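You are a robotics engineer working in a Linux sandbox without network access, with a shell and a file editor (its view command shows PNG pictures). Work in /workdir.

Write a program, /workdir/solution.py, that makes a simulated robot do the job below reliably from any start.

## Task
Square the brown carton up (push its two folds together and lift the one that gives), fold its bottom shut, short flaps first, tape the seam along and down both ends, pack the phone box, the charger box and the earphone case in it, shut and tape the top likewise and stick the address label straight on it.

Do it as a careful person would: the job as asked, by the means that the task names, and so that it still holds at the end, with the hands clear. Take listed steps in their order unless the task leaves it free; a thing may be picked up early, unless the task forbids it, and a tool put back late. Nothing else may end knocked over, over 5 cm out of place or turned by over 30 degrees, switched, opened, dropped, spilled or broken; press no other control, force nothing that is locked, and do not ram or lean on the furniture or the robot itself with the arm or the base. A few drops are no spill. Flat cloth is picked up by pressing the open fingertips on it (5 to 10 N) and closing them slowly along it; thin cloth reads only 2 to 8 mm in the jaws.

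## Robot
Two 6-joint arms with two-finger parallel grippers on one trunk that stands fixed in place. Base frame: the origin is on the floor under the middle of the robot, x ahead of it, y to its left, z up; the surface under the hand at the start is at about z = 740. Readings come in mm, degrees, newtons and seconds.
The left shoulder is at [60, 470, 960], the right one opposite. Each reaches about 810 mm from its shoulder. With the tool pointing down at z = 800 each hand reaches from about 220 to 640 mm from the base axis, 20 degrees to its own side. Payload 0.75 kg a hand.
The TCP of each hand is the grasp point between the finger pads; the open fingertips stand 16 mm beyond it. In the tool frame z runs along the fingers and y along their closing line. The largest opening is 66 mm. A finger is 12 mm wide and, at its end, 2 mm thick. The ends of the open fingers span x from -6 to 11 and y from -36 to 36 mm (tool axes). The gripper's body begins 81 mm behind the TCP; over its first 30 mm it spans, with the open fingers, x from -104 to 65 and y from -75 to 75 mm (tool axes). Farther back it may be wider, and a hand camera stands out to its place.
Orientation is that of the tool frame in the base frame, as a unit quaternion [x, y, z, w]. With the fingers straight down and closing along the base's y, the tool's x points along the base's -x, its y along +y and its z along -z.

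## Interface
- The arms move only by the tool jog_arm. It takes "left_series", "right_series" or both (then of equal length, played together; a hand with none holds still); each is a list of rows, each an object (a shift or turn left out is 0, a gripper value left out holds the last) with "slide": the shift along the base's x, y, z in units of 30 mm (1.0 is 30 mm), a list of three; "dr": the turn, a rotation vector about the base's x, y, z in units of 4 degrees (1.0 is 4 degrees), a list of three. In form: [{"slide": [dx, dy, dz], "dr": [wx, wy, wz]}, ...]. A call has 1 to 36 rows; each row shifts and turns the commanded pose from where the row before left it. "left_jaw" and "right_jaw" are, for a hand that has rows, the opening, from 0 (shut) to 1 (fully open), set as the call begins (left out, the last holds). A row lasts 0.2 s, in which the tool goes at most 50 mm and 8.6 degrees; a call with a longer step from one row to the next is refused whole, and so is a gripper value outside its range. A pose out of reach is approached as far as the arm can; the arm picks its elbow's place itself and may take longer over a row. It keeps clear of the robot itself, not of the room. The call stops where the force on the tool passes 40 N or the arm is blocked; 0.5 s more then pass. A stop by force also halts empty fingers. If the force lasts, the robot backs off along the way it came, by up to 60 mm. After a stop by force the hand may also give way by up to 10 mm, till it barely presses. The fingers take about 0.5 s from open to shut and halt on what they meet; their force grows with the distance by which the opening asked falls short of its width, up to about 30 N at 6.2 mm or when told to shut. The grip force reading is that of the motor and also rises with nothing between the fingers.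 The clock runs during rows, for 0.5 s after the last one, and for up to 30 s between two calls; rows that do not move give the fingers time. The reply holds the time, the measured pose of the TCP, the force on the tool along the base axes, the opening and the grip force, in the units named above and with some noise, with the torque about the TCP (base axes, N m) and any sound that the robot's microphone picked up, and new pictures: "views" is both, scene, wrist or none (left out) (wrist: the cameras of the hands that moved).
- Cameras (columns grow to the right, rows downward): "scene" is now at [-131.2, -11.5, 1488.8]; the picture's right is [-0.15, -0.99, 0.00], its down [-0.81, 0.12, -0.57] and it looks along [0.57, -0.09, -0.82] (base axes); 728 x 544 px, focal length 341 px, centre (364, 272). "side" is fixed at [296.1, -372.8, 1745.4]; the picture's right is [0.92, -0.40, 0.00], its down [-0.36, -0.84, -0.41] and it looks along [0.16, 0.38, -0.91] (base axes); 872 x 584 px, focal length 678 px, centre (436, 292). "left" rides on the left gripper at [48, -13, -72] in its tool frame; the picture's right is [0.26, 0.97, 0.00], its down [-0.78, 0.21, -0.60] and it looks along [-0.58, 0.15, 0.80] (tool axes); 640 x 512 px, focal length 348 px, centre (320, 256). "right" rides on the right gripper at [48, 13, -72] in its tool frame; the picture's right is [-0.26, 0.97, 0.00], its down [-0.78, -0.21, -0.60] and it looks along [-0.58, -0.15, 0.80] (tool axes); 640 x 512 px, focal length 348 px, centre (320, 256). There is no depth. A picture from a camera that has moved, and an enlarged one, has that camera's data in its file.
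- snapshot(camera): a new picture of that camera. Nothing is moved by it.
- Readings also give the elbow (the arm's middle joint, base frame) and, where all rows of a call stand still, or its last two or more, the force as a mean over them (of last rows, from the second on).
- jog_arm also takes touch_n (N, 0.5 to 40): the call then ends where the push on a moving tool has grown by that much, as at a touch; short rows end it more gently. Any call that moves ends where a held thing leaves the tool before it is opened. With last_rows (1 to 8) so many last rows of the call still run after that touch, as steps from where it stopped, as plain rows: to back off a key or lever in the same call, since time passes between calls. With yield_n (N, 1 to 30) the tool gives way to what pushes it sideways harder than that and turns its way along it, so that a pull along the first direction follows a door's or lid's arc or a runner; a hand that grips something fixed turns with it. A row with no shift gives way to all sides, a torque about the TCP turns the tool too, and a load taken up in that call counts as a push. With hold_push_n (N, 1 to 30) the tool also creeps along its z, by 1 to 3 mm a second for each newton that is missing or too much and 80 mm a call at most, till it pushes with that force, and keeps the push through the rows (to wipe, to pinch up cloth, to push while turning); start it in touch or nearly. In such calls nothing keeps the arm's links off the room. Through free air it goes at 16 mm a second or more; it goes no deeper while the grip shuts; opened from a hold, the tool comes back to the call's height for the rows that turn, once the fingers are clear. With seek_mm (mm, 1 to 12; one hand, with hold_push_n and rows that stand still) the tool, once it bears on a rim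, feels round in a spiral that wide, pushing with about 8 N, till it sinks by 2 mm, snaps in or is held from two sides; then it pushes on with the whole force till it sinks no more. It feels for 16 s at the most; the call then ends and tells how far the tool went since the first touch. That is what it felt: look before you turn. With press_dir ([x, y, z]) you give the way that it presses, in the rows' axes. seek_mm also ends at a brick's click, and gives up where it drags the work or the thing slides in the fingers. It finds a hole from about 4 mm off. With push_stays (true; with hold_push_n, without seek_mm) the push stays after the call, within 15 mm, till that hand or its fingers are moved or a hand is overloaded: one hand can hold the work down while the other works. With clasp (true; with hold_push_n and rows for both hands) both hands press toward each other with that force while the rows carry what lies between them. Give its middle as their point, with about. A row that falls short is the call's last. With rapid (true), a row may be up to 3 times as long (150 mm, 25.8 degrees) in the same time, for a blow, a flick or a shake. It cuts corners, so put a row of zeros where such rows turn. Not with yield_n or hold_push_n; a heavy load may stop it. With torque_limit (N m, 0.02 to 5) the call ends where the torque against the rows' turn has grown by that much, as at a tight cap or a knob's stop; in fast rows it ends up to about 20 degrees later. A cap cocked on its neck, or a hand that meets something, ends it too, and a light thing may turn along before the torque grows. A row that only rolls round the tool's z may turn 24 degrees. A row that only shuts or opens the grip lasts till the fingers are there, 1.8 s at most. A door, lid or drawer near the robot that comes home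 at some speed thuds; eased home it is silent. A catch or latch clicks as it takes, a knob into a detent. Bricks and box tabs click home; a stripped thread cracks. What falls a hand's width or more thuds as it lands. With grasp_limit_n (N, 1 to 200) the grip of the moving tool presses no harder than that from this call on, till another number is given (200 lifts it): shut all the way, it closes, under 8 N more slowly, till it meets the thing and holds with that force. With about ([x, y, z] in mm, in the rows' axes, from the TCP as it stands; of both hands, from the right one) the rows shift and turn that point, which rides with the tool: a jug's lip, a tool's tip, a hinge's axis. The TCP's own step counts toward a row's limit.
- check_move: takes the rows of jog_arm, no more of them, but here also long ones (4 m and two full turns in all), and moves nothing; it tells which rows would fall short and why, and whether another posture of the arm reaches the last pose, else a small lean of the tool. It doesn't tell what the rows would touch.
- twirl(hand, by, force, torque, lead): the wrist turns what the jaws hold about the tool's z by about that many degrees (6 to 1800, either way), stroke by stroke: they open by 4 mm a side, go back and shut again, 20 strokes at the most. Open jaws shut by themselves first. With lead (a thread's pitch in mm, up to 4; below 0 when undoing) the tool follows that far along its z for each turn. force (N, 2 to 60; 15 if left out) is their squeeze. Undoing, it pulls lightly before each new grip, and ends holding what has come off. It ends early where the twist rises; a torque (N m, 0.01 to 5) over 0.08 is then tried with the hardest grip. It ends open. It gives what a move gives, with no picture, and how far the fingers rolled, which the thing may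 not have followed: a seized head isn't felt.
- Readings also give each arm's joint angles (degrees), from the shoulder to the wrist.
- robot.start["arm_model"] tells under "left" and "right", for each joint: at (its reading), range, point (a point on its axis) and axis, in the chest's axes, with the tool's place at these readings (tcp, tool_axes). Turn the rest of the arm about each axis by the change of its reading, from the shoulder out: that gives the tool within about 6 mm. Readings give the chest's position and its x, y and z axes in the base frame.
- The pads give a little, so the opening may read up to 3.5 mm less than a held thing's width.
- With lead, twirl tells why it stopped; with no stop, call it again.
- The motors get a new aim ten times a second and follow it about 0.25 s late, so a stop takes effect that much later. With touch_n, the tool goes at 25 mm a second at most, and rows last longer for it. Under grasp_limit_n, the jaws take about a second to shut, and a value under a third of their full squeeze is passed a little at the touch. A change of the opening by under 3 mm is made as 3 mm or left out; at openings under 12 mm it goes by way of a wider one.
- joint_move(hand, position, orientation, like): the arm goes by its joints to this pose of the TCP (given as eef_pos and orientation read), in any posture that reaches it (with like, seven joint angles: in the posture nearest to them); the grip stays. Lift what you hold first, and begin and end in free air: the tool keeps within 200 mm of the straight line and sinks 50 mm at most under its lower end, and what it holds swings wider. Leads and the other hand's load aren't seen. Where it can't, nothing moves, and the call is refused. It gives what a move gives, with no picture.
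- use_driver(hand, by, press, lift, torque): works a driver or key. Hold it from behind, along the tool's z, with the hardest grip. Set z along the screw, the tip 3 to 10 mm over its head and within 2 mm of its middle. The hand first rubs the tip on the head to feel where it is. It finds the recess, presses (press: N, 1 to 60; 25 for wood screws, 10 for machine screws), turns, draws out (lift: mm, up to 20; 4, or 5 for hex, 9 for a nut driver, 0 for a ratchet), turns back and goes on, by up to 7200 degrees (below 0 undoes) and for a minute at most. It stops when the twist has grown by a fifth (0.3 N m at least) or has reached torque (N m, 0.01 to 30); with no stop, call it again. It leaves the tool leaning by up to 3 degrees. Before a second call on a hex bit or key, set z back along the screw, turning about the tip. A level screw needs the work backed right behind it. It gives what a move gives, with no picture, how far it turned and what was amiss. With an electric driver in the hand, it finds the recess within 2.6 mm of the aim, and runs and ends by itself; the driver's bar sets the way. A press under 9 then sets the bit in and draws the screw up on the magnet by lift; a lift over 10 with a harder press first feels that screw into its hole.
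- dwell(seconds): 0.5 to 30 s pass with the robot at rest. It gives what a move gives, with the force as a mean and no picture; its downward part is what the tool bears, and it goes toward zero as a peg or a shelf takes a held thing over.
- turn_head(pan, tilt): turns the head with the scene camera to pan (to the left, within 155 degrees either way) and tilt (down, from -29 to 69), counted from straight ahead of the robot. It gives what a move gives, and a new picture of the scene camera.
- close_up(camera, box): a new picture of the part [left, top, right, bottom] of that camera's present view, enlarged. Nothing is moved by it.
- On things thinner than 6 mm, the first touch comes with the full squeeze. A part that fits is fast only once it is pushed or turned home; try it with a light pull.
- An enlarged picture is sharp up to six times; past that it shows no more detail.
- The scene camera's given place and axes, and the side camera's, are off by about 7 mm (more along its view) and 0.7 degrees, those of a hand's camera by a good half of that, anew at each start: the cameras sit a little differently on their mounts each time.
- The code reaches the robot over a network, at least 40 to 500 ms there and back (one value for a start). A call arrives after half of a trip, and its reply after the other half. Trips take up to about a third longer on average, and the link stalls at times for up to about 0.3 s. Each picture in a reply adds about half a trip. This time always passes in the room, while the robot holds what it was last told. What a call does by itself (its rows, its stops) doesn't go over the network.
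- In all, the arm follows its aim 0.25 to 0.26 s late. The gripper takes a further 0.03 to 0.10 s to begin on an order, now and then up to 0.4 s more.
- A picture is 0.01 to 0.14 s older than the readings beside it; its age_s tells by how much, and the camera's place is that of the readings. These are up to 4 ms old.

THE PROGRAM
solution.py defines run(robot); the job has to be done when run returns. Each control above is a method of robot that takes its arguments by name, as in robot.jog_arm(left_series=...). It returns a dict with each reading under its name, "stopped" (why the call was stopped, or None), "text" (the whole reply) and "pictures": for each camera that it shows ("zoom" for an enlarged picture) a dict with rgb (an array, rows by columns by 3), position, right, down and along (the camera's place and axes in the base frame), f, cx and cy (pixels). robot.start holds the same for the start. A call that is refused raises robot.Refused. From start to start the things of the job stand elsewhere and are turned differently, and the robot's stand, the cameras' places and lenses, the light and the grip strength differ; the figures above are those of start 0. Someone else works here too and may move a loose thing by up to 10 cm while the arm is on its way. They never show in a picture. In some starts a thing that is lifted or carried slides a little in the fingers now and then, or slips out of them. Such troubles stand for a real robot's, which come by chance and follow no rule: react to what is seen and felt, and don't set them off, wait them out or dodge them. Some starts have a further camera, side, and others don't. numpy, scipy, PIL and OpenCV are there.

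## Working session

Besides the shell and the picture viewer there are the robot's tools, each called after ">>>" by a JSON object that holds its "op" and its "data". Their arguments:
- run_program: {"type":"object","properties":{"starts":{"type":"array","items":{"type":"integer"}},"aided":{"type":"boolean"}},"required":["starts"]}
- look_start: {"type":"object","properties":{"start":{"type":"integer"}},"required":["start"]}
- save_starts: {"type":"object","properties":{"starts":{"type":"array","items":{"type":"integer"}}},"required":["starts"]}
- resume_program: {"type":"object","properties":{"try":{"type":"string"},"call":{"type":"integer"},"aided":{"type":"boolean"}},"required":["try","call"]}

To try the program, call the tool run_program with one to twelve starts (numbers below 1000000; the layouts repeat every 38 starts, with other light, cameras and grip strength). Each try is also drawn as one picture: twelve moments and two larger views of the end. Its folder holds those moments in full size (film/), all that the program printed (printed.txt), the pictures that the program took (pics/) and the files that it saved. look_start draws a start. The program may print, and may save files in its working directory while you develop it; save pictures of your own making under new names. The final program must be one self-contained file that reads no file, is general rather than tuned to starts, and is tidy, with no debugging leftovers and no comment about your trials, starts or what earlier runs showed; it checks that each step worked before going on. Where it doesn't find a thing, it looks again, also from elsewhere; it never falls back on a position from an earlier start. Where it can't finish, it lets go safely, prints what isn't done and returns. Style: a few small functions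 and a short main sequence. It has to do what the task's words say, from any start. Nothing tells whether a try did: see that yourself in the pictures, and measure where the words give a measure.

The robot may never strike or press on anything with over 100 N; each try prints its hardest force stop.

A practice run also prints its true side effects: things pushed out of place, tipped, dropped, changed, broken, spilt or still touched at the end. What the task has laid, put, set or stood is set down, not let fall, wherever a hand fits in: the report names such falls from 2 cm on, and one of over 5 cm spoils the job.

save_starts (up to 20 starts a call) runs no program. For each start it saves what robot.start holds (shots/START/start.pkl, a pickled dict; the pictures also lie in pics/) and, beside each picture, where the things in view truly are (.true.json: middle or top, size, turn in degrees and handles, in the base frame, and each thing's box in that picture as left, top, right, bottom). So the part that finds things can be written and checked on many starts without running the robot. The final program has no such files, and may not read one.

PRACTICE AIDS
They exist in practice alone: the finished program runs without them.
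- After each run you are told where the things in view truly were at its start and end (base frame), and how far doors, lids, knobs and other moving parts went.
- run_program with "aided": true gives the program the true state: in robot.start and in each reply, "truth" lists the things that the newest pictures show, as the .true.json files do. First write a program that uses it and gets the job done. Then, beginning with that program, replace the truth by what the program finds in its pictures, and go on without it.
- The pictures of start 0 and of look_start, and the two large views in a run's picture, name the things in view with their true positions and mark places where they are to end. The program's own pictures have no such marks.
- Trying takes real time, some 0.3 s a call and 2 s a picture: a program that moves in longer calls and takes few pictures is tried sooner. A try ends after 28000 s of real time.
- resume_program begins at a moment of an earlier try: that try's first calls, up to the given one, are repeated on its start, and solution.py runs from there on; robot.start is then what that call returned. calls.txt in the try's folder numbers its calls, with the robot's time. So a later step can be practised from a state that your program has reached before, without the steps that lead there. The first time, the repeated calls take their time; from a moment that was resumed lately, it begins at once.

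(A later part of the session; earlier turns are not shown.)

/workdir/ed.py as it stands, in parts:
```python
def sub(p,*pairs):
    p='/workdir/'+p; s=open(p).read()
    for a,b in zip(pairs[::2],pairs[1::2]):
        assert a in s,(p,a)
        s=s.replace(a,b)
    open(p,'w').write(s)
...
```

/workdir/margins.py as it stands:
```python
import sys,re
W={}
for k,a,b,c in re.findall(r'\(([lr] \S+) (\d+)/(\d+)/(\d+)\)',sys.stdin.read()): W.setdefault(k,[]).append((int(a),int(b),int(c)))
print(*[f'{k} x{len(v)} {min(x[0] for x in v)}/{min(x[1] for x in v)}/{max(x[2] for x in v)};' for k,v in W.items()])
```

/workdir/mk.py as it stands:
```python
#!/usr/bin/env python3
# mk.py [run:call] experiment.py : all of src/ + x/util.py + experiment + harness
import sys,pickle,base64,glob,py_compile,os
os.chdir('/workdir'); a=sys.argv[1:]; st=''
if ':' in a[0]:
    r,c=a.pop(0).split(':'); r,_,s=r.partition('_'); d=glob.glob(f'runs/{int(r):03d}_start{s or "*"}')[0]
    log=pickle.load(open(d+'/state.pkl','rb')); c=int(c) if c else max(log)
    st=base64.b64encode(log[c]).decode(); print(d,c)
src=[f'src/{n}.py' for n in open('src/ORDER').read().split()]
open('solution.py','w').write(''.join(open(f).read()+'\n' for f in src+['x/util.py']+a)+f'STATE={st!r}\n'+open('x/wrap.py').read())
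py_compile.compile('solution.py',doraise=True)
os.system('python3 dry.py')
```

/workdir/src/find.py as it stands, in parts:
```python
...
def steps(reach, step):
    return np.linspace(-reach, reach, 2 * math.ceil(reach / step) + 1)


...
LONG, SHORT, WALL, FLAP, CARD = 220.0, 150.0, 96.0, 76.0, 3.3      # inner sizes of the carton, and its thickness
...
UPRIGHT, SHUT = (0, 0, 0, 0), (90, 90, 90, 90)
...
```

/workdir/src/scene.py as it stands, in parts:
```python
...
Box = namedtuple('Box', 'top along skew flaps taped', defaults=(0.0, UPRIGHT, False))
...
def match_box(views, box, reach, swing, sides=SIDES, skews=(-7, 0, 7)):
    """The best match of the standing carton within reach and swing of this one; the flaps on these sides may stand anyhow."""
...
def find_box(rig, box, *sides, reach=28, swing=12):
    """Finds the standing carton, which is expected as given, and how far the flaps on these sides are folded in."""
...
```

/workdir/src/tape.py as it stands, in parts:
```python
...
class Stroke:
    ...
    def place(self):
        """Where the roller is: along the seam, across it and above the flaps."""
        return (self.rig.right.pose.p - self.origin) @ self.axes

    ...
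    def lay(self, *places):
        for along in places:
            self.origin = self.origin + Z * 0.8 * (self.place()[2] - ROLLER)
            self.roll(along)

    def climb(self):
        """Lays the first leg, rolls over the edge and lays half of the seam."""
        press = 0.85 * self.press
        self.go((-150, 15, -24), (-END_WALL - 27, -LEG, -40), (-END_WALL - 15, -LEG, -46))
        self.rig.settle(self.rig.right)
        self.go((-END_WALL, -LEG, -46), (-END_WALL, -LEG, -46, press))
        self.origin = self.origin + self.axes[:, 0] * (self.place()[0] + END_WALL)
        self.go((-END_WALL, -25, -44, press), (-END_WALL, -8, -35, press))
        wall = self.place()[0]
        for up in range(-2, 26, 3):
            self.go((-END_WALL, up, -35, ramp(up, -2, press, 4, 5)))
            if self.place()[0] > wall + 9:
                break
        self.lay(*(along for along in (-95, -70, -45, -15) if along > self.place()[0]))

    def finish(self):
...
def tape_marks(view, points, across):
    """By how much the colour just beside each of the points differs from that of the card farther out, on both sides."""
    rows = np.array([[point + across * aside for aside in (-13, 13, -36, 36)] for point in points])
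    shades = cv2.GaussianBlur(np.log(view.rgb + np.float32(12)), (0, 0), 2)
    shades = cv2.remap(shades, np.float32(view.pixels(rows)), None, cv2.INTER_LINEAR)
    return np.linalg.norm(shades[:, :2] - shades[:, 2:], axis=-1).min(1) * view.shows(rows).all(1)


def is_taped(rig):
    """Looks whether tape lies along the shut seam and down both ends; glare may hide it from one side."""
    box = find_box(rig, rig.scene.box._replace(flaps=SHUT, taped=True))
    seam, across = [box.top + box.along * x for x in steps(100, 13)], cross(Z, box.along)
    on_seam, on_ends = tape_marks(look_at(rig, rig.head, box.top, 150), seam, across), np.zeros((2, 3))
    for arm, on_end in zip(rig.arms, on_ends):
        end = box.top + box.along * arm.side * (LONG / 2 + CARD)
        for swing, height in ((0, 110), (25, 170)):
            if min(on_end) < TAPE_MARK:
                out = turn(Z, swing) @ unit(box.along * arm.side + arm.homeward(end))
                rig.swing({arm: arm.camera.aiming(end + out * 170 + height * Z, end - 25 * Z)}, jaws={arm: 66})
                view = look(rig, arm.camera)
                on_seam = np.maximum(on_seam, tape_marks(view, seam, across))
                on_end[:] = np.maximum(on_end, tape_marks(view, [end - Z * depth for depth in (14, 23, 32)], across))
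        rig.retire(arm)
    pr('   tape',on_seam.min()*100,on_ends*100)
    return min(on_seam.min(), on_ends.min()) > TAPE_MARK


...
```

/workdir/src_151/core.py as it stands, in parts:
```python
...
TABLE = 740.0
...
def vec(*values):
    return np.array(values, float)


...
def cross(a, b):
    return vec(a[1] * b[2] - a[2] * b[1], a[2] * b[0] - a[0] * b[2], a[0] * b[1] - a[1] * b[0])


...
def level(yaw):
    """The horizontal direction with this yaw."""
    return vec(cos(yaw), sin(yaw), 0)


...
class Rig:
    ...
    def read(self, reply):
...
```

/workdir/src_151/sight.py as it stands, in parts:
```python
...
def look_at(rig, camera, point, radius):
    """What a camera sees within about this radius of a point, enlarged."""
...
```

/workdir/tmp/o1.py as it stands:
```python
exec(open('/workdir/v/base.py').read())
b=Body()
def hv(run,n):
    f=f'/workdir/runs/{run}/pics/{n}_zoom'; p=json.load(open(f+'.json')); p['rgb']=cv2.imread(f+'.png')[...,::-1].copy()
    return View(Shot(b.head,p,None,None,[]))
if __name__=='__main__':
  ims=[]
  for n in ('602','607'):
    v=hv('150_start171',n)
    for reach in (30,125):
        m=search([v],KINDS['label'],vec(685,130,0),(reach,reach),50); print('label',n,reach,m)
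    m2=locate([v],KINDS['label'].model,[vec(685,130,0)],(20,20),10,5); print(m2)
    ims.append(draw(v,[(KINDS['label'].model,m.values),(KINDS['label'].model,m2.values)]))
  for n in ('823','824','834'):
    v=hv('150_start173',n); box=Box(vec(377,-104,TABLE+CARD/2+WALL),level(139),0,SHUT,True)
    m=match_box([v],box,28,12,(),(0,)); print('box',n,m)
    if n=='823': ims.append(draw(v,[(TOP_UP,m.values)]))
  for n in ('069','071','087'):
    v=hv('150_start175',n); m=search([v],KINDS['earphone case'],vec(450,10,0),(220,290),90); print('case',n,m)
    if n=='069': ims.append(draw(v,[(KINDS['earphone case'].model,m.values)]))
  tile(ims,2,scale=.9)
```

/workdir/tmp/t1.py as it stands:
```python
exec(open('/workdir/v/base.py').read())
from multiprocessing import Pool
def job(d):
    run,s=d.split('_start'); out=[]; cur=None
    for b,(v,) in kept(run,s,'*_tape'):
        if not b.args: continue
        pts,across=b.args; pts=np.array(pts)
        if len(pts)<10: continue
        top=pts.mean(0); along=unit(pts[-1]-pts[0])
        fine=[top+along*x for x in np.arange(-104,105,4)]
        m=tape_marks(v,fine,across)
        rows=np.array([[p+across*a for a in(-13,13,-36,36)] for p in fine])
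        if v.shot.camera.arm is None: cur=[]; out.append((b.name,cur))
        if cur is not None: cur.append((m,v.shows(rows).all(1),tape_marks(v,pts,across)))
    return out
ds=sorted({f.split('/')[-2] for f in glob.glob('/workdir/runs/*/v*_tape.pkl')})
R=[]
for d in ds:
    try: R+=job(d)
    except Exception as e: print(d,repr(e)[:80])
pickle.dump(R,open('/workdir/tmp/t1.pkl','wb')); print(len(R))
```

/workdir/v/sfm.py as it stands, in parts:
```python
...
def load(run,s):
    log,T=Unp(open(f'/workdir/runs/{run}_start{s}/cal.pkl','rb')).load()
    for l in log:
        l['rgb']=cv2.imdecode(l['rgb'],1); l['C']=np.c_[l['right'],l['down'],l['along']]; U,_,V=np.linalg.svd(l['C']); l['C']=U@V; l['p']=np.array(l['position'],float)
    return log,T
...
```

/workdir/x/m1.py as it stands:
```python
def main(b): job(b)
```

```bash
cd /workdir && cat > tmp/t2.py <<'E'
import pickle,numpy as np,cv2
from scipy.ndimage import minimum_filter1d as mn, maximum_filter1d as mx
R=pickle.load(open('tmp/t1.pkl','rb'))
# picture: each check = rows per view
H=[]
for name,vs in R:
    im=np.zeros((20,53*7+150,3),np.uint8)
    for k,(m,sh,old) in enumerate(vs[:5]):
        row=np.clip(m/0.6,0,1)*255
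        c=np.stack([row,row,row],-1); c[m<0.14]=(0,0,200); c[~sh]=(120,0,0)
        im[k*4:k*4+4,150:]=np.repeat(c,7,0)
    cv2.putText(im,name[:-5],(0,14),0,.42,(255,255,255),1); im[-1]=(0,90,0)
    H.append(im)
n=(len(H)+2)//3
H+= [0*H[0]]*(3*n-len(H))
cv2.imwrite('tmp/a.png',np.hstack([np.vstack(H[i*n:(i+1)*n]) for i in range(3)]))
for name,vs in R:
    old=np.max([o for _,_,o in vs],0).min(); fine=np.max([m for m,_,_ in vs],0).min()
    er=np.max([mn(m,3) for m,_,_ in vs],0).min(); er5=np.max([mn(m,5) for m,_,_ in vs],0).min()
    if min(old,er5)<0.22: print(name,len(vs),np.round([old,fine,er,er5],2))
E
python3 tmp/t2.py
```

```text
125_35/v466_tape 1 [0.09 0.08 0.08 0.08]
125_4/v284_tape 1 [0.15 0.15 0.15 0.15]
125_8/v498_tape 1 [0.1 0.1 0.1 0.1]
127_12/v302_tape 1 [0.18 0.18 0.18 0.18]
127_19/v263_tape 1 [0.1  0.08 0.08 0.08]
127_28/v307_tape 1 [0.09 0.09 0.09 0.09]
127_3/v384_tape 1 [0.06 0.   0.   0.  ]
127_3/v468_tape 1 [0.05 0.   0.   0.  ]
127_35/v338_tape 1 [0.09 0.07 0.07 0.07]
127_5/v266_tape 1 [0.06 0.05 0.05 0.05]
131_1/v328_tape 1 [0.05 0.05 0.05 0.05]
134_1/v373_tape 1 [0.1  0.09 0.09 0.09]
134_1/v787_tape 1 [0.12 0.12 0.12 0.12]
134_12/v309_tape 1 [0.14 0.14 0.14 0.14]
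134_12/v603_tape 1 [0.18 0.15 0.15 0.15]
134_19/v264_tape 1 [0.1  0.09 0.09 0.09]
134_19/v533_tape 1 [0.1 0.1 0.1 0.1]
134_22/v285_tape 1 [0.14 0.13 0.13 0.13]
134_3/v333_tape 1 [0.05 0.   0.   0.  ]
134_3/v617_tape 1 [0.04 0.03 0.03 0.03]
134_34/v345_tape 1 [0.09 0.08 0.08 0.08]
134_36/v563_tape 1 [0.22 0.2  0.2  0.2 ]
134_7/v277_tape 1 [0.12 0.12 0.12 0.12]
134_7/v614_tape 1 [0.16 0.15 0.15 0.15]
135_10/v272_tape 1 [0.1  0.09 0.09 0.09]
135_10/v542_tape 1 [0.09 0.08 0.08 0.08]
135_11/v271_tape 1 [0.07 0.06 0.06 0.06]
135_13/v275_tape 1 [0.14 0.14 0.14 0.14]
135_14/v337_tape 1 [0.19 0.19 0.19 0.19]
135_34/v342_tape 1 [0.11 0.09 0.09 0.09]
135_34/v655_tape 1 [0.11 0.1  0.1  0.1 ]
135_6/v312_tape 1 [0.11 0.11 0.11 0.11]
136_11/v293_tape 1 [0.07 0.06 0.06 0.06]
136_11/v562_tape 1 [0.01 0.   0.   0.  ]
136_11/v641_tape 1 [0.11 0.11 0.11 0.11]
136_13/v268_tape 1 [0.13 0.13 0.13 0.13]
136_13/v550_tape 1 [0.14 0.13 0.13 0.13]
136_15/v338_tape 1 [0.08 0.08 0.08 0.08]
136_15/v644_tape 1 [0.09 0.09 0.09 0.09]
136_17/v294_tape 1 [0.04 0.04 0.04 0.04]
136_2/v309_tape 1 [0.1  0.09 0.09 0.09]
136_2/v599_tape 1 [0.1  0.11 0.11 0.11]
136_5/v339_tape 1 [0.04 0.05 0.05 0.05]
136_5/v634_tape 1 [0.07 0.07 0.07 0.07]
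136_6/v294_tape 1 [0.12 0.12 0.12 0.12]
136_6/v579_tape 1 [0.12 0.11 0.11 0.11]
139_18/v248_tape 1 [0.11 0.11 0.11 0.11]
139_18/v583_tape 1 [0.13 0.11 0.11 0.11]
139_21/v343_tape 1 [0.11 0.09 0.09 0.09]
139_21/v633_tape 1 [0.11 0.11 0.11 0.11]
139_23/v278_tape 1 [0.13 0.11 0.11 0.11]
139_23/v612_tape 1 [0.11 0.11 0.11 0.11]
139_24/v292_tape 1 [0.09 0.08 0.08 0.08]
139_24/v573_tape 1 [0.09 0.1  0.1  0.1 ]
139_25/v339_tape 1 [0.12 0.1  0.1  0.1 ]
139_25/v613_tape 1 [0.22 0.22 0.22 0.22]
139_26/v316_tape 1 [0.05 0.03 0.03 0.03]
139_26/v614_tape 1 [0.08 0.05 0.05 0.05]
139_27/v341_tape 1 [0.03 0.02 0.02 0.02]
139_27/v710_tape 1 [0.05 0.05 0.05 0.05]
142_84/v344_tape 1 [0.08 0.09 0.09 0.09]
148_122/v333_tape 1 [0.15 0.15 0.15 0.15]
148_122/v662_tape 1 [0.25 0.22 0.22 0.22]
148_127/v335_tape 1 [0.1  0.09 0.09 0.09]
148_131/v280_tape 1 [0.11 0.09 0.09 0.09]
148_131/v558_tape 1 [0.1  0.11 0.11 0.11]
148_148/v319_tape 1 [0.08 0.09 0.09 0.09]
148_148/v591_tape 1 [0.11 0.11 0.11 0.11]
148_23/v281_tape 1 [0.11 0.1  0.1  0.1 ]
148_23/v581_tape 1 [0.11 0.11 0.11 0.11]
149_122/v330_tape 1 [0.12 0.12 0.12 0.12]
149_122/v606_tape 1 [0.2  0.17 0.17 0.17]
149_127/v261_tape 1 [0.01 0.01 0.01 0.01]
149_127/v340_tape 1 [0.08 0.09 0.09 0.09]
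149_127/v613_tape 1 [0.1 0.1 0.1 0.1]
149_131/v281_tape 1 [0.1  0.09 0.09 0.09]
149_131/v558_tape 1 [0.1  0.11 0.11 0.11]
149_34/v333_tape 1 [0.1  0.09 0.09 0.09]
149_34/v612_tape 1 [0. 0. 0. 0.]
149_34/v698_tape 1 [0.09 0.1  0.1  0.1 ]
152_204/v302_tape 1 [0.12 0.12 0.12 0.12]
152_204/v613_tape 1 [0.18 0.17 0.17 0.17]
```

View /workdir/tmp/a.png

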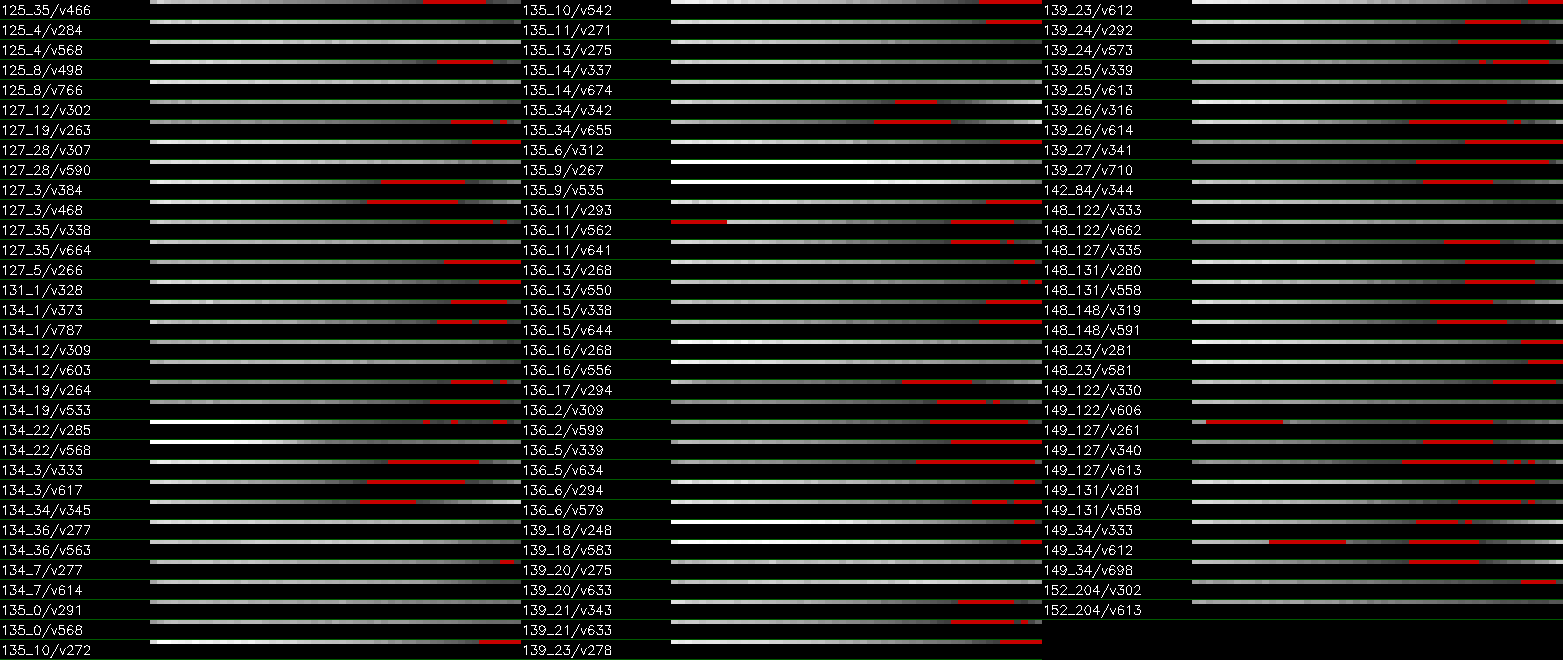

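```bash
cd /workdir && python3 - <<'E'
s=open('tmp/t1.py').read()
s=s.replace("""        pts,across=b.args; pts=np.array(pts)
        if len(pts)<10: continue
""","""        if len(b.args[0])>=10: pts,across=np.array(b.args[0]),b.args[1]
        elif cur is None: continue
""")
open('tmp/t1.py','w').write(s)
E
python3 tmp/t1.py; python3 tmp/t2.py
```

```text
125_start28 ValueError('too many values to unpack (expected 1)')
97
134_22/v285_tape 3 [0.23 0.21 0.21 0.2 ]
136_11/v562_tape 3 [0.02 0.02 0.02 0.02]
149_127/v261_tape 4 [0.04 0.04 0.04 0.04]
149_34/v612_tape 3 [0.02 0.01 0.01 0.01]
```

View /workdir/tmp/a.png

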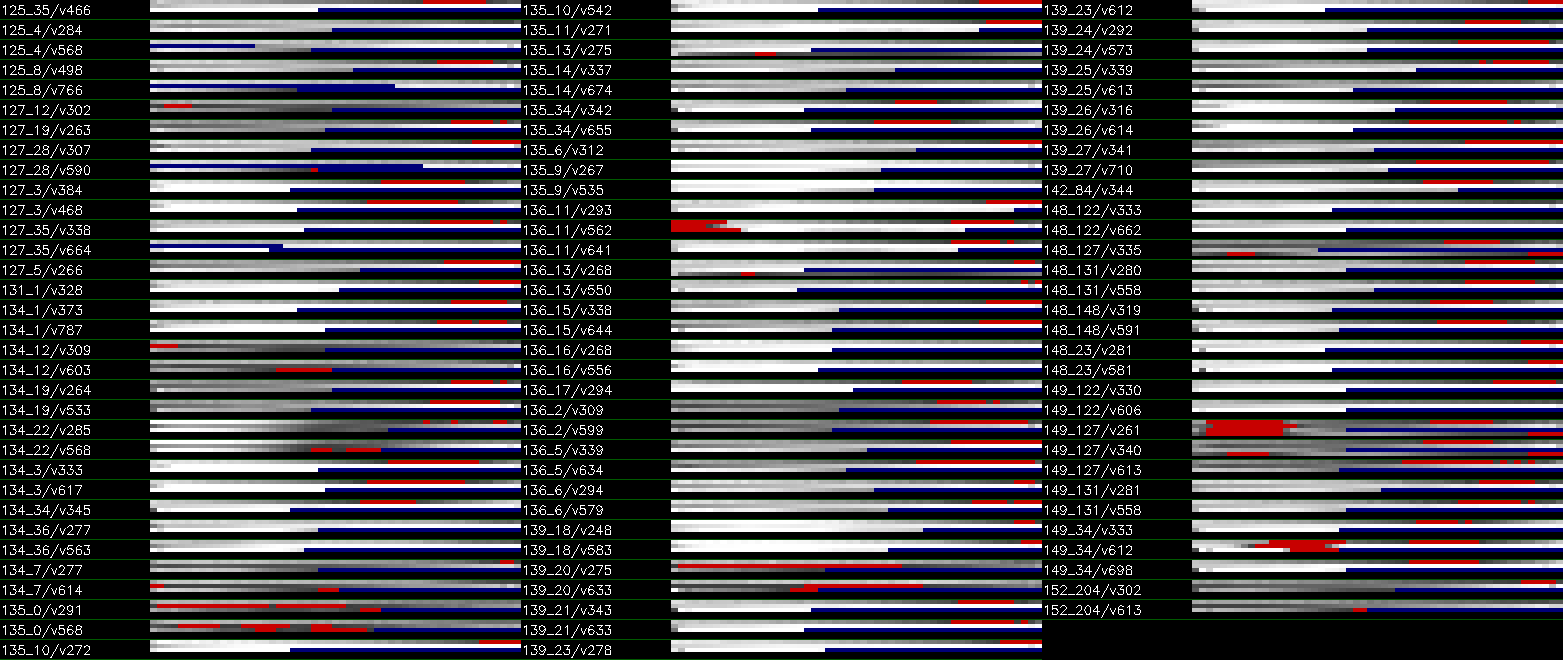

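```bash
cd /workdir && sed -i 's/cur.append((m,v.shows(rows).all(1),tape_marks(v,pts,across)))/cur.append((m,v.shows(rows).all(1),v.shot.camera.arm.side if v.shot.camera.arm else 0))/' tmp/t1.py && python3 tmp/t1.py && cat > tmp/t3.py <<'E'
import pickle,numpy as np
from scipy.ndimage import minimum_filter1d as mn
R=pickle.load(open('tmp/t1.pkl','rb')); x=np.arange(-104,105,4)
for lim in (20,40,55):
  out=[]
  for name,vs in R:
    out.append((round(float(np.max([mn(m,5)*(x*s>-lim) for m,_,s in vs],0).min()),2),name[:-5]))
  print(lim,sorted(out)[:12])
out=[]
for name,vs in R:
    best=0
    for m,sh,s in vs:
        ok=mn(sh,7)&(x*s>-40)
        d=np.maximum(np.r_[m[3:],[0]*3],np.r_[[0]*3,m[:-3]])-m
        best=max(best,(d*ok*(m<0.1)).max())
    out.append((round(float(best),2),name[:-5]))
print(sorted(out)[::-1][:12])
E
python3 tmp/t3.py
```

```text
125_start28 ValueError('too many values to unpack (expected 1)')
97
20 [(0.0, '149_34/v612'), (0.01, '136_11/v562'), (0.01, '149_127/v261'), (0.18, '149_127/v613'), (0.2, '134_22/v285'), (0.22, '134_22/v568'), (0.22, '135_34/v655'), (0.23, '149_34/v698'), (0.24, '134_34/v345'), (0.25, '136_2/v309'), (0.26, '148_148/v591'), (0.26, '152_204/v302')]
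40 [(0.0, '149_34/v612'), (0.01, '136_11/v562'), (0.01, '149_127/v261'), (0.2, '134_22/v285'), (0.22, '134_22/v568'), (0.25, '136_2/v309'), (0.25, '149_127/v613'), (0.26, '152_204/v302'), (0.27, '135_0/v291'), (0.27, '136_2/v599'), (0.27, '139_20/v275'), (0.28, '149_127/v340')]
55 [(0.01, '136_11/v562'), (0.01, '149_127/v261'), (0.01, '149_34/v612'), (0.2, '134_22/v285'), (0.22, '134_22/v568'), (0.25, '136_2/v309'), (0.25, '149_127/v613'), (0.26, '152_204/v302'), (0.27, '135_0/v291'), (0.27, '136_2/v599'), (0.27, '139_20/v275'), (0.28, '149_127/v340')]
[(0.69, '136_11/v562'), (0.66, '149_34/v612'), (0.37, '149_127/v261'), (0.12, '139_26/v316'), (0.11, '136_5/v634'), (0.11, '127_3/v468'), (0.1, '134_3/v333'), (0.1, '127_3/v384'), (0.09, '134_19/v533'), (0.09, '127_35/v338'), (0.08, '139_27/v710'), (0.08, '139_26/v614')]
```

```bash
cd /workdir && cat > tmp/e.py <<'E'
from ed import *
sub('src/tape.py','''        self.lay(*(along for along in (-95, -70, -45, -15) if along > self.place()[0]))
''','''        first = max(-95, self.place()[0] + 3)
        self.lay(first, *(along for along in (-70, -45, -15) if along > first + 6))
''','''    """Looks whether tape lies along the shut seam and down both ends; glare may hide it from one side."""
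    box = find_box(rig, rig.scene.box._replace(flaps=SHUT, taped=True))
    seam, across = [box.top + box.along * x for x in steps(100, 13)], cross(Z, box.along)
    on_seam, on_ends = tape_marks(look_at(rig, rig.head, box.top, 150), seam, across), np.zeros((2, 3))
''','''    """Looks whether tape lies along the shut seam and down both ends; glare may hide it from one side."""
    def seam_marks(view):
        """Gaps are widened, since each view places them a little differently."""
        return cv2.erode(tape_marks(view, box.top + np.outer(seam, box.along), across), np.ones((5, 1))).ravel()

    box = find_box(rig, rig.scene.box._replace(flaps=SHUT, taped=True))
    seam, across = steps(104, 4), cross(Z, box.along)
    on_seam, on_ends = seam_marks(look_at(rig, rig.head, box.top, 150)), np.zeros((2, 3))
''','''np.maximum(on_seam, tape_marks(view, seam, across))''','''np.maximum(on_seam, seam_marks(view) * (seam * arm.side > -40))''')
E
PYTHONPATH=. python3 tmp/e.py && cat > tmp/t4.py <<'E'
exec(open('/workdir/tmp/o1.py').read().split("if __name__")[0])
for run,n in (('151_start190','669'),('151_start196','631'),('151_start204','711')):
    v=hv(run,n); box=Box(vec(377,-104,TABLE+CARD/2+WALL),level(137),0,SHUT,True)
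    m=match_box([v],box,60,12,(),(0,)); x,y,yaw=m.values[:3]; top=vec(x,y,box.top[2]); al=level(yaw)
    marks=cv2.erode(tape_marks(v,top+np.outer(steps(104,4),al),cross(Z,al)),np.ones((5,1))).ravel()
    print(run,round(m.score,2),marks.shape,(marks*100).astype(int))
E
python3 tmp/t4.py; grep -n "tape_marks\|is_taped" x/*.py dry.py | head
```

```text
151_start190 0.31 (53,) [ 9  9  4  3  3  3  3  3  4  5 33 55 54 54 50 49 47 47 46 46 45 45 45 42 42 39 39 38 38 35 35 35 35 34 33 33 32 31 29 28 25 25 22 22 21 21 19 19 18 16 16 16 16]
151_start196 0.4 (53,) [51 51 51 51 53 53 53 53 51 11  2  0  0  0  0  0  0  0  0  0  0  0  0  0  0  0  0  0  0  0  0  0  0  8 39 36 34 34 29 29 27 25 23 23 21 20 18 18 15 15 13 13 13]
151_start204 0.31 (53,) [39 39 37 37 36 36 36 36 36 35 35 34 34 34 34 32 32 32 32 30 30 30 30 28 28 27 27 27 26 26 26 26 24 24 24 24 22 22 22 22 20 20 19 19 18 18 18 17 17 17 17 17 20]
x/fake.py:58:def _tape_marks(v,p,a): return np.ones(len(p))
x/util.py:107:    def _tape_marks(old,view,*a): keep(DEV[0],'tape',[view],args=a); return old(view,*a)
```

```bash
cd /workdir && ./mk.py x/m1.py 2>&1 | tail -2 && cat dryall.sh && ./dryall.sh 2>&1 | tail -12
```

```text
dry 25 ok 440 (l views_of 41/95/15) (l lay_label 92/28/163)
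#!/bin/bash
cd /workdir; (python3 dry.py $(seq 0 2 37) > tmp/d0.txt &  python3 dry.py $(seq 1 2 37) > tmp/d1.txt; wait); cat tmp/d0.txt tmp/d1.txt | grep ^dry | sort -k2 -n | grep -E "${1:-untidy|Trouble|Error|WALL|Dropped}" | sed "s/< attempt.*job:[0-9]*//" | cut -c1-230 | head -12; cat tmp/d0.txt tmp/d1.txt | python3 margins.py; echo done
l views_of x38 41/95/15; l lay_label x12 77/28/164; l push_short_flaps x1 43/58/10;
done
```

```bash
cd /workdir && cat final.py; ./final.py tmp/clean.py; awk 'length>130{print FILENAME": "FNR": "length}' tmp/clean.py; python3 -m pyflakes tmp/clean.py 2>&1 | head; grep -n "pr(\|rig.show\|see(" tmp/clean.py | head; wc -l tmp/clean.py; cat src/label.py src/flip.py
```

```text
#!/usr/bin/env python3
"""builds the clean solution.py from src/"""
import re,os,ast,sys
os.chdir('/workdir')
s='\n\n'.join(open(f'src/{n}.py').read().rstrip('\n')+'\n' for n in open('src/ORDER').read().split())
s=re.sub(r"; (flaps|gsee|fsee|psee|lsee|hsee|inlook|rig\.show|rig\.zoom|pr|dev_trouble)\(.*$|; 'DRY' in .*$","",s,flags=re.M)
s=re.sub(r"^ *pr\(.*\n","",s,flags=re.M)
s=re.sub(r"\n{4,}","\n\n\n",s)
open(sys.argv[1] if sys.argv[1:] else 'solution.py','w').write(s)
t=ast.parse(s); import builtins,collections
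used=collections.Counter(n.id for n in ast.walk(t) if isinstance(n,ast.Name) and isinstance(n.ctx,ast.Load))+collections.Counter(n.attr for n in ast.walk(t) if isinstance(n,ast.Attribute) and isinstance(n.ctx,ast.Load))
made={n.id for n in ast.walk(t) if isinstance(n,ast.Name) and isinstance(n.ctx,ast.Store)}|{n.name for n in ast.walk(t) if isinstance(n,(ast.FunctionDef,ast.ClassDef,ast.ExceptHandler))}|{n.arg for n in ast.walk(t) if isinstance(n,ast.arg)}|{(a.asname or a.name) for n in ast.walk(t) if isinstance(n,(ast.Import,ast.ImportFrom)) for a in n.names}
print('unused',sorted(k for k in made|{n.attr for n in ast.walk(t) if isinstance(n,ast.Attribute) and isinstance(n.ctx,ast.Store)} if k and not used[k]))
print('undefined',sorted({n.id for n in ast.walk(t) if isinstance(n,ast.Name)}-made-set(dir(builtins))))
for f in ast.walk(t):
    if isinstance(f,ast.FunctionDef):
        L={n.id for n in ast.walk(f) if isinstance(n,ast.Name) and isinstance(n.ctx,ast.Load)}
        u={n.id for n in ast.walk(f) if isinstance(n,ast.Name) and isinstance(n.ctx,ast.Store)}|{a.arg for a in f.args.args}
        if u-L-{'_','self'}: print('local',f.name,u-L-{'_','self'})
L=s.split('\n'); print(len(L),'lines;',sum(len(l)>130 for l in L),'over 130;',[i+1 for i,l in enumerate(L) if re.search(r'\w\); \w',l) and '"""' not in l and '#' not in l])
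unused ['_', '__init__']
undefined []
local model {'eye'}
2575 lines; 0 over 130; []
python3.13: No module named pyflakes
2574 tmp/clean.py
# ---------------------------------------------------------------- label

PINCHED = SIZES['label'][0] / 2 - 14        # how far from its middle the fingertips take the label
# The left hand on the label's free end: which way up it is, how far it is swung round in the label's plane, and its slope.
Pinch = namedtuple('Pinch', 'roll swing slope')


def on_label(pinch, point, along, slope):
    """The fingertips at a point of the label, whose end they hold bent up by slope."""
    across = cross(Z, along)
    return Pose(point, turn(across, slope) @ turn(Z, pinch.swing) @ frame(along, x=across * pinch.roll))


def peeling(pinch, label):
    """The left hand's poses before the label's free end, round it, and having drawn the label off."""
    at = on_label(pinch, label.centre + Z * label.size[2] - label.along * PINCHED, label.along, pinch.slope)
    return shifted(at, -26 * label.along), at, shifted(at, -30 * label.along + 40 * Z), shifted(at, -35 * label.along + 120 * Z)


def label_place(box):
    return box.top + Z * CARD / 2 + cross(Z, box.along) * 28


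def laying(pinch, box, height=0.0, back=0.0):
    slope = math.degrees(math.asin(min(0.8, 0.44 / cos(pinch.swing))))
    return on_label(pinch, label_place(box) + box.along * (PINCHED + back) + Z * height, -box.along, slope)


def choose_pinch(rig):
    """The flattest way to take the label that keeps the hand off the carton and serves to lay it, too."""
    def room(pinch):
        poses = peeling(pinch, scene.label)
        if not all(map(hand.reaches, (*poses, laying(pinch, scene.box), laying(pinch, scene.box, 100, 60)))):
            return -math.inf
        return min(12, *(hand.clearance(pose, [scene.carton], 36) for pose in poses))

    hand, scene = rig.left, rig.scene
    options = map(Pinch._make, product((1, -1), range(-60, 31, 10), range(20, 61, 5)))
    best = max(sorted(options, key=lambda pinch: pinch.slope + 0.4 * abs(pinch.swing)), key=room)
    if room(best) < 0:
        raise Trouble('the label is out of reach')
    return best


def take_label(rig):
    hand = rig.left
    for _ in range(4):
        label, pinch = rig.scene.label, choose_pinch(rig); 'DRY' in globals() or print(pinch)
        rig.swing({hand: hand.raised(peeling(pinch, label)[0], 80)}, jaws={hand: 50})
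        if confirm(rig, hand, 'label', label.centre, label.along):
            before, at, *off = peeling(pinch, rig.scene.label)
            rig.reach({hand: before}, jaws={hand: 36})
            rig.reach({hand: at}, speed=10); lsee(rig,'at')
            rig.grip(hand, 0)
            rig.move({hand: off[0]}, speed=6); lsee(rig,'pull')
            rig.move({hand: off[1]}, speed=10); lsee(rig,'off')
            return pinch
        find(rig, 'label')
    raise Trouble('the label cannot be picked up')


def dab(rig, box, places):
    """Presses the label on with the right hand's fingertips, at these places along it."""
    def over(along, height):
        return Pose(label_place(box) + box.along * along + Z * height, leaning(-box.along, 25, x=-box.along))

    hand = rig.right
    if norm(hand.target.p - over(places[0], 0).p) > 60:
        rig.swing({hand: over(places[0], 60)}, jaws={hand: 36})
    for along in places:
        rig.reach({hand: over(along, 16)}, speed=15)
        rig.move({hand: over(along, 9)}, speed=8)
        if not rig.feel({hand: -Z}):
            raise Trouble('the carton is not under the fingers')
        rig.move({hand: [shifted(hand.target, ZERO, -3 * Z), shifted(hand.target, ZERO, -3 * Z), over(along, 16)]}, speed=8)


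def lay_label(rig, pinch):
    """Lets the label's hanging end down on the carton, as low as the hand fits, and presses it on from there."""
    left, box = rig.left, rig.scene.box
    low = 10 + max(0, 4 - left.clearance(laying(pinch, box, 10), [rig.scene.carton], 0))
    rig.swing({left: laying(pinch, box, 110)})
    rig.reach({left: laying(pinch, box, 75)}); lsee(rig,'over')
    rig.move({left: [laying(pinch, box, *stop) for stop in ((50, 10), (30, 4), (low, 1))]}, speed=8); lsee(rig,'10')
    dab(rig, box, (-49, -35, -21, -7)); lsee(rig,'dabbed')
    rig.move({left: laying(pinch, box, low + 6, 1)}, jaws={left: 14}, rest=3)
    rig.move({left: laying(pinch, box, low + 8, 45)}, speed=6); lsee(rig,'out')
    rig.move({left: laying(pinch, box, 100, 60)})
    dab(rig, box, (7, 21, 35, 49)); lsee(rig,'done')


def label_on(rig, box):
    """Looks whether the label lies straight on the carton."""
    def model(values, eye):
        return block(vec(*values[:2], box.top[2] + CARD / 2), (*SIZES['label'][:2], 0), turn(Z, values[2]), 5)

    guess = vec(*label_place(box)[:2], yaw_of(box.along))
    values = make_sure(rig, 'label', box.top, 160, lambda views: locate(views, model, [guess], (30, 30), 25, 4)); pr('label',values-guess)
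    return abs(wrap(values[2] - guess[2])) < 6


def stick_label(rig):
    lay_label(rig, take_label(rig))
    with suppress(Trouble):
        find_box(rig, rig.scene.box)
    if not label_on(rig, rig.scene.box):
        raise Trouble('the label is not straight')
# ---------------------------------------------------------------- turning over

FORK = 44.0     # the opening with which a hand takes an upright edge of the carton


def corner_of(box):
    """From the carton's middle to its upright edge on the left."""
    return box.along * (LONG / 2 + CARD) + cross(box.along, Z) * (SHORT / 2 + CARD)


def turn_over(rig):
    """Takes the carton by two opposite upright edges, rolls it over their diagonal and sets it down again."""
    def hands(box, height, part, force=0.0, out=0.0):
        corner, bisector = corner_of(box), unit(box.along + cross(box.along, Z))
        R, pitch = turn(corner, -180 * part), ramp(part, 0, 28, 1, -35)
        return {arm: Pose(at_height(box.top, height) + R @ (corner - bisector * (FORK / 2 - out)) * arm.side,
                          R @ frame(-unit(corner) * arm.side * cos(pitch) - Z * sin(pitch), x=Z),
                          -R @ unit(corner) * arm.side * force)
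                for arm in rig.arms}

    box, goal = rig.scene.box, moved_to(rig.scene.box, work_spot(rig.scene))
    start, high, end = box.top[2] - 58, TABLE + 225, TABLE + 60
    rig.swing(hands(box, start + 40, 0, out=60), jaws={arm: FORK for arm in rig.arms})
    rig.reach(hands(box, start, 0, out=15)); rig.show('near')
    rig.move(in_step([hands(box, start, 0), hands(box, start, 0, 7)]), speed=6, rest=2); fsee(rig,'clasp')
    roll = [hands(goal, high, part, 7) for part in np.linspace(0, 1, 13)]
    rig.move(in_step([hands(box, start + 24, 0, 7), *roll, hands(goal, end + 20, 1, 7)]), speed=12); fsee(rig,'low')
    rig.move(hands(goal, end - 4, 1, 7), speed=6); fsee(rig,'down')
    rig.move(in_step([hands(goal, end, 1), hands(goal, end + 5, 1, out=45), hands(goal, end + 120, 1, out=70)]), speed=12); fsee(rig,'free')
    rig.scene.note_box(Box(at_height(goal.top, TABLE + CARD / 2 + WALL), turn(corner_of(goal), 180) @ goal.along))
    find_box(rig, rig.scene.box, reach=40, swing=16)
```

```bash
cd /workdir && ./final.py && rm -rf src_159 && cp -r src src_159 && cp solution.py tmp/solution_159.py && python3 -m py_compile solution.py
```

```text
unused ['_', '__init__']
undefined []
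local model {'eye'}
2575 lines; 0 over 130; []
```

>>> {"op": "run_program", "data": {"starts": [229,230,232,233,235,237,238,239,240,243,244,246]}}

```text
start 229: the program ran to its end; ended at 1801 s after 665 calls; force stops 1, the hardest at 40 N; side effects: none; picture: runs/159_start229/film.png
truly, at the start (base frame, mm): brown carton middle [386.0, -165.0, 742.0], turned -80.0 degrees; phone box middle [320.0, 109.0, 757.0], turned -91.0 degrees; brown carton inside top [344.0, -172.0, 818.0], turned -80.0 degrees; charger box middle [411.0, 189.0, 757.0], turned 90.0 degrees; earphone case middle [487.0, 89.0, 752.0], turned 59.0 degrees; address label middle [611.0, 140.0, 815.0], turned -71.0 degrees; brown carton front bottom flap middle [301.0, -180.0, 742.0], turned to 0.0 degrees (shut 90.0, open 0.0); brown carton back wall middle [412.0, -313.0, 751.0], turned to 178.0 degrees (shut 90.0, open 0.0); brown carton left wall middle [380.0, -130.0, 748.0], turned to 2.0 degrees (shut 90.0, open 0.0); brown carton back bottom flap middle [327.0, -327.0, 751.0], turned to 0.0 degrees (shut 90.0, open 0.0); brown carton left bottom flap middle [299.0, -144.0, 748.0], turned to 0.0 degrees (shut 90.0, open 0.0); brown carton front top flap middle [471.0, -150.0, 742.0], turned to 0.0 degrees (shut 90.0, open 0.0); brown carton left top flap middle [461.0, -116.0, 748.0], turned to 0.0 degrees (shut 90.0, open 0.0); brown carton back top flap middle [497.0, -298.0, 751.0], turned to 0.0 degrees (shut 90.0, open 0.0); blue tape gun middle [492.0, -474.0, 769.0], turned -18.0 degrees
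truly, at the end (base frame, mm): brown carton middle [353.0, -145.0, 790.0], turned 125.0 degrees; phone box middle [461.0, -92.0, 764.0], turned -53.0 degrees; brown carton inside top [416.0, -101.0, 748.0], turned 125.0 degrees; charger box middle [385.0, -129.0, 762.0], turned 35.0 degrees; earphone case middle [429.0, -81.0, 793.0], turned 38.0 degrees; address label middle [611.0, 140.0, 815.0], turned -71.0 degrees; yellow banana plug middle [303.0, 533.0, 746.0], turned 0.0 degrees; yellow banana plug middle [347.0, 533.0, 746.0], turned 0.0 degrees; white usb plug middle [408.0, 531.0, 744.0], turned 0.0 degrees; yellow test lead middle [325.0, 386.0, 743.0]; white usb plug middle [452.0, 531.0, 744.0], turned 0.0 degrees; white test lead middle [430.0, 389.0, 742.0]; blue tape gun middle [494.0, -473.0, 769.0], turned -18.0 degrees; brown carton front top flap middle [336.0, -157.0, 870.0], turned to -32.1 degrees (shut 90.0, open 0.0); bench meter middle [600.0, 650.0, 790.0], turned -90.0 degrees
truly, parts that move: brown carton front bottom flap turns from 90 (shut) to 0 (open) degrees: 0 at the start, -6.7 to 90.4 on the way, 90 at the end; brown carton back wall turns from 90 (shut) to 0 (open) degrees: 178 at the start, 45 to 178 on the way, 92.3 at the end; brown carton left wall turns from 90 (shut) to 0 (open) degrees: 2 at the start, 2 to 135 on the way, 87.7 at the end; brown carton back bottom flap turns from 90 (shut) to 0 (open) degrees: 0 at the start, -19.5 to 90.5 on the way, 90 at the end; brown carton left bottom flap turns from 90 (shut) to 0 (open) degrees: 0 at the start, 0 to 151.4 on the way, 89.7 at the end; brown carton front top flap turns from 90 (shut) to 0 (open) degrees: 0 at the start, -61.6 to 2.4 on the way, -32.1 at the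 end; brown carton left top flap turns from 90 (shut) to 0 (open) degrees: 0 at the start, 0 to 132.9 on the way, 80.4 at the end; brown carton back top flap turns from 90 (shut) to 0 (open) degrees: 0 at the start, -103.2 to 50.3 on the way, 6.8 at the end
Trouble: stopped in row 8 (right hand): the force on the tool passed its limit at 40 N (the readings are from after the stop); the commanded pose is now the measured one
Trouble: a flap does not bend
Trouble: a flap does not bend
Trouble: a flap does not bend
Trouble: a flap does not bend
Not done: shut and tape its top, stick the label on

start 230: the program ran to its end; ended at 1638 s after 733 calls; force stops 0; side effects: none; picture: runs/159_start230/film.png
truly, at the start (base frame, mm): brown carton middle [352.0, -118.0, 742.0], turned -75.0 degrees; phone box middle [354.0, 132.0, 757.0], turned -112.0 degrees; brown carton inside top [312.0, -129.0, 818.0], turned -75.0 degrees; charger box middle [511.0, 186.0, 757.0], turned -168.0 degrees; earphone case middle [473.0, 65.0, 752.0], turned 96.0 degrees; address label middle [629.0, 101.0, 815.0], turned -61.0 degrees; brown carton left bottom flap middle [264.0, -106.0, 748.0], turned to 0.0 degrees (shut 90.0, open 0.0); brown carton front bottom flap middle [269.0, -141.0, 742.0], turned to 0.0 degrees (shut 90.0, open 0.0); brown carton left wall middle [343.0, -84.0, 748.0], turned to 2.0 degrees (shut 90.0, open 0.0); brown carton back bottom flap middle [307.0, -285.0, 751.0], turned to 0.0 degrees (shut 90.0, open 0.0); brown carton left top flap middle [423.0, -63.0, 748.0], turned to 0.0 degrees (shut 90.0, open 0.0); brown carton back wall middle [391.0, -263.0, 751.0], turned to 178.0 degrees (shut 90.0, open 0.0); yellow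 test lead middle [325.0, 386.0, 743.0]; white test lead middle [430.0, 389.0, 742.0]; brown carton front top flap middle [436.0, -96.0, 742.0], turned to 0.0 degrees (shut 90.0, open 0.0); label feeder middle [651.0, 114.0, 777.0], turned -61.0 degrees
truly, at the end (base frame, mm): brown carton middle [328.0, -166.0, 790.0], turned 137.0 degrees; phone box middle [426.0, -96.0, 764.0], turned 133.0 degrees; brown carton inside top [380.0, -109.0, 748.0], turned 137.0 degrees; earphone case middle [397.0, -86.0, 793.0], turned 139.0 degrees; address label middle [357.0, -124.0, 840.0], turned -133.0 degrees; yellow banana plug middle [303.0, 533.0, 746.0], turned 0.0 degrees; yellow banana plug middle [347.0, 533.0, 746.0], turned 0.0 degrees; white usb plug middle [408.0, 531.0, 744.0], turned 0.0 degrees; yellow test lead middle [325.0, 386.0, 743.0]; white usb plug middle [452.0, 531.0, 744.0], turned 0.0 degrees; blue tape gun middle [494.0, -470.0, 769.0], turned 0.0 degrees; white test lead middle [430.0, 389.0, 742.0]; bench meter middle [600.0, 650.0, 790.0], turned -90.0 degrees
truly, parts that move: brown carton left bottom flap turns from 90 (shut) to 0 (open) degrees: 0 at the start, -0.4 to 151.2 on the way, 89.7 at the end; brown carton front bottom flap turns from 90 (shut) to 0 (open) degrees: 0 at the start, -9.3 to 90.4 on the way, 90 at the end; brown carton left wall turns from 90 (shut) to 0 (open) degrees: 2 at the start, 2 to 134.9 on the way, 87.5 at the end; brown carton back bottom flap turns from 90 (shut) to 0 (open) degrees: 0 at the start, -23.6 to 90.5 on the way, 90 at the end; brown carton left top flap turns from 90 (shut) to 0 (open) degrees: 0 at the start, -1.3 to 132.9 on the way, 90 at the end; brown carton back wall turns from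 90 (shut) to 0 (open) degrees: 178 at the start, 45.1 to 178 on the way, 92.5 at the end; brown carton front top flap turns from 90 (shut) to 0 (open) degrees: 0 at the start, -60.4 to 90.4 on the way, 90.3 at the end; brown carton back top flap turns from 90 (shut) to 0 (open) degrees: 0 at the start, -60.8 to 90.5 on the way, 90.3 at the end
The carton is packed, taped and labelled.

start 232: the program ran to its end; ended at 1475 s after 650 calls; force stops 0; side effects: none; picture: runs/159_start232/film.png
truly, at the start (base frame, mm): brown carton middle [435.0, -110.0, 742.0], turned -86.0 degrees; phone box middle [349.0, 200.0, 757.0], turned -137.0 degrees; brown carton inside top [393.0, -113.0, 818.0], turned -86.0 degrees; charger box middle [480.0, 216.0, 757.0], turned -115.0 degrees; earphone case middle [480.0, 74.0, 752.0], turned 12.0 degrees; address label middle [616.0, 122.0, 815.0], turned -87.0 degrees; brown carton left bottom flap middle [351.0, -81.0, 748.0], turned to 0.0 degrees (shut 90.0, open 0.0); brown carton front bottom flap middle [349.0, -116.0, 742.0], turned to 0.0 degrees (shut 90.0, open 0.0); brown carton back bottom flap middle [360.0, -266.0, 751.0], turned to 0.0 degrees (shut 90.0, open 0.0); brown carton left wall middle [433.0, -75.0, 748.0], turned to 2.0 degrees (shut 90.0, open 0.0); brown carton back wall middle [446.0, -259.0, 751.0], turned to 178.0 degrees (shut 90.0, open 0.0); brown carton left top flap middle [515.0, -69.0, 748.0], turned to 0.0 degrees (shut 90.0, open 0.0); brown carton front top flap middle [521.0, -103.0, 742.0], turned to 0.0 degrees (shut 90.0, open 0.0); brown carton back top flap middle [532.0, -253.0, 751.0], turned to 0.0 degrees (shut 90.0, open 0.0); yellow test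 lead middle [325.0, 386.0, 743.0]; white test lead middle [430.0, 389.0, 742.0]
truly, at the end (base frame, mm): brown carton middle [318.0, -161.0, 790.0], turned 138.0 degrees; phone box middle [419.0, -91.0, 764.0], turned -45.0 degrees; brown carton inside top [370.0, -104.0, 748.0], turned 138.0 degrees; charger box middle [357.0, -143.0, 763.0], turned -132.0 degrees; earphone case middle [387.0, -78.0, 793.0], turned 138.0 degrees; address label middle [348.0, -121.0, 840.0], turned -132.0 degrees; yellow banana plug middle [303.0, 533.0, 746.0], turned 0.0 degrees; yellow banana plug middle [347.0, 533.0, 746.0], turned 0.0 degrees; white usb plug middle [408.0, 531.0, 744.0], turned 0.0 degrees; yellow test lead middle [325.0, 386.0, 743.0]; white usb plug middle [452.0, 531.0, 744.0], turned 0.0 degrees; blue tape gun middle [484.0, -456.0, 769.0], turned 13.0 degrees; white test lead middle [430.0, 389.0, 742.0]
truly, parts that move: brown carton left bottom flap turns from 90 (shut) to 0 (open) degrees: 0 at the start, 0 to 150.7 on the way, 89.7 at the end; brown carton front bottom flap turns from 90 (shut) to 0 (open) degrees: 0 at the start, -6.3 to 90.4 on the way, 90 at the end; brown carton back bottom flap turns from 90 (shut) to 0 (open) degrees: 0 at the start, -19.7 to 90.4 on the way, 90 at the end; brown carton left wall turns from 90 (shut) to 0 (open) degrees: 2 at the start, 2 to 134.5 on the way, 87.5 at the end; brown carton back wall turns from 90 (shut) to 0 (open) degrees: 178 at the start, 45.5 to 178 on the way, 92.5 at the end; brown carton left top flap turns from 90 (shut) to 0 (open) degrees: 0 at the start, 0 to 132.9 on the way, 90 at the end; brown carton front top flap turns from 90 (shut) to 0 (open) degrees: 0 at the start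, -61.8 to 90.4 on the way, 90.3 at the end; brown carton back top flap turns from 90 (shut) to 0 (open) degrees: 0 at the start, -57.7 to 90.5 on the way, 90.3 at the end
The carton is packed, taped and labelled.

start 233: the program ran to its end; ended at 1527 s after 695 calls; force stops 0; side effects: none; picture: runs/159_start233/film.png
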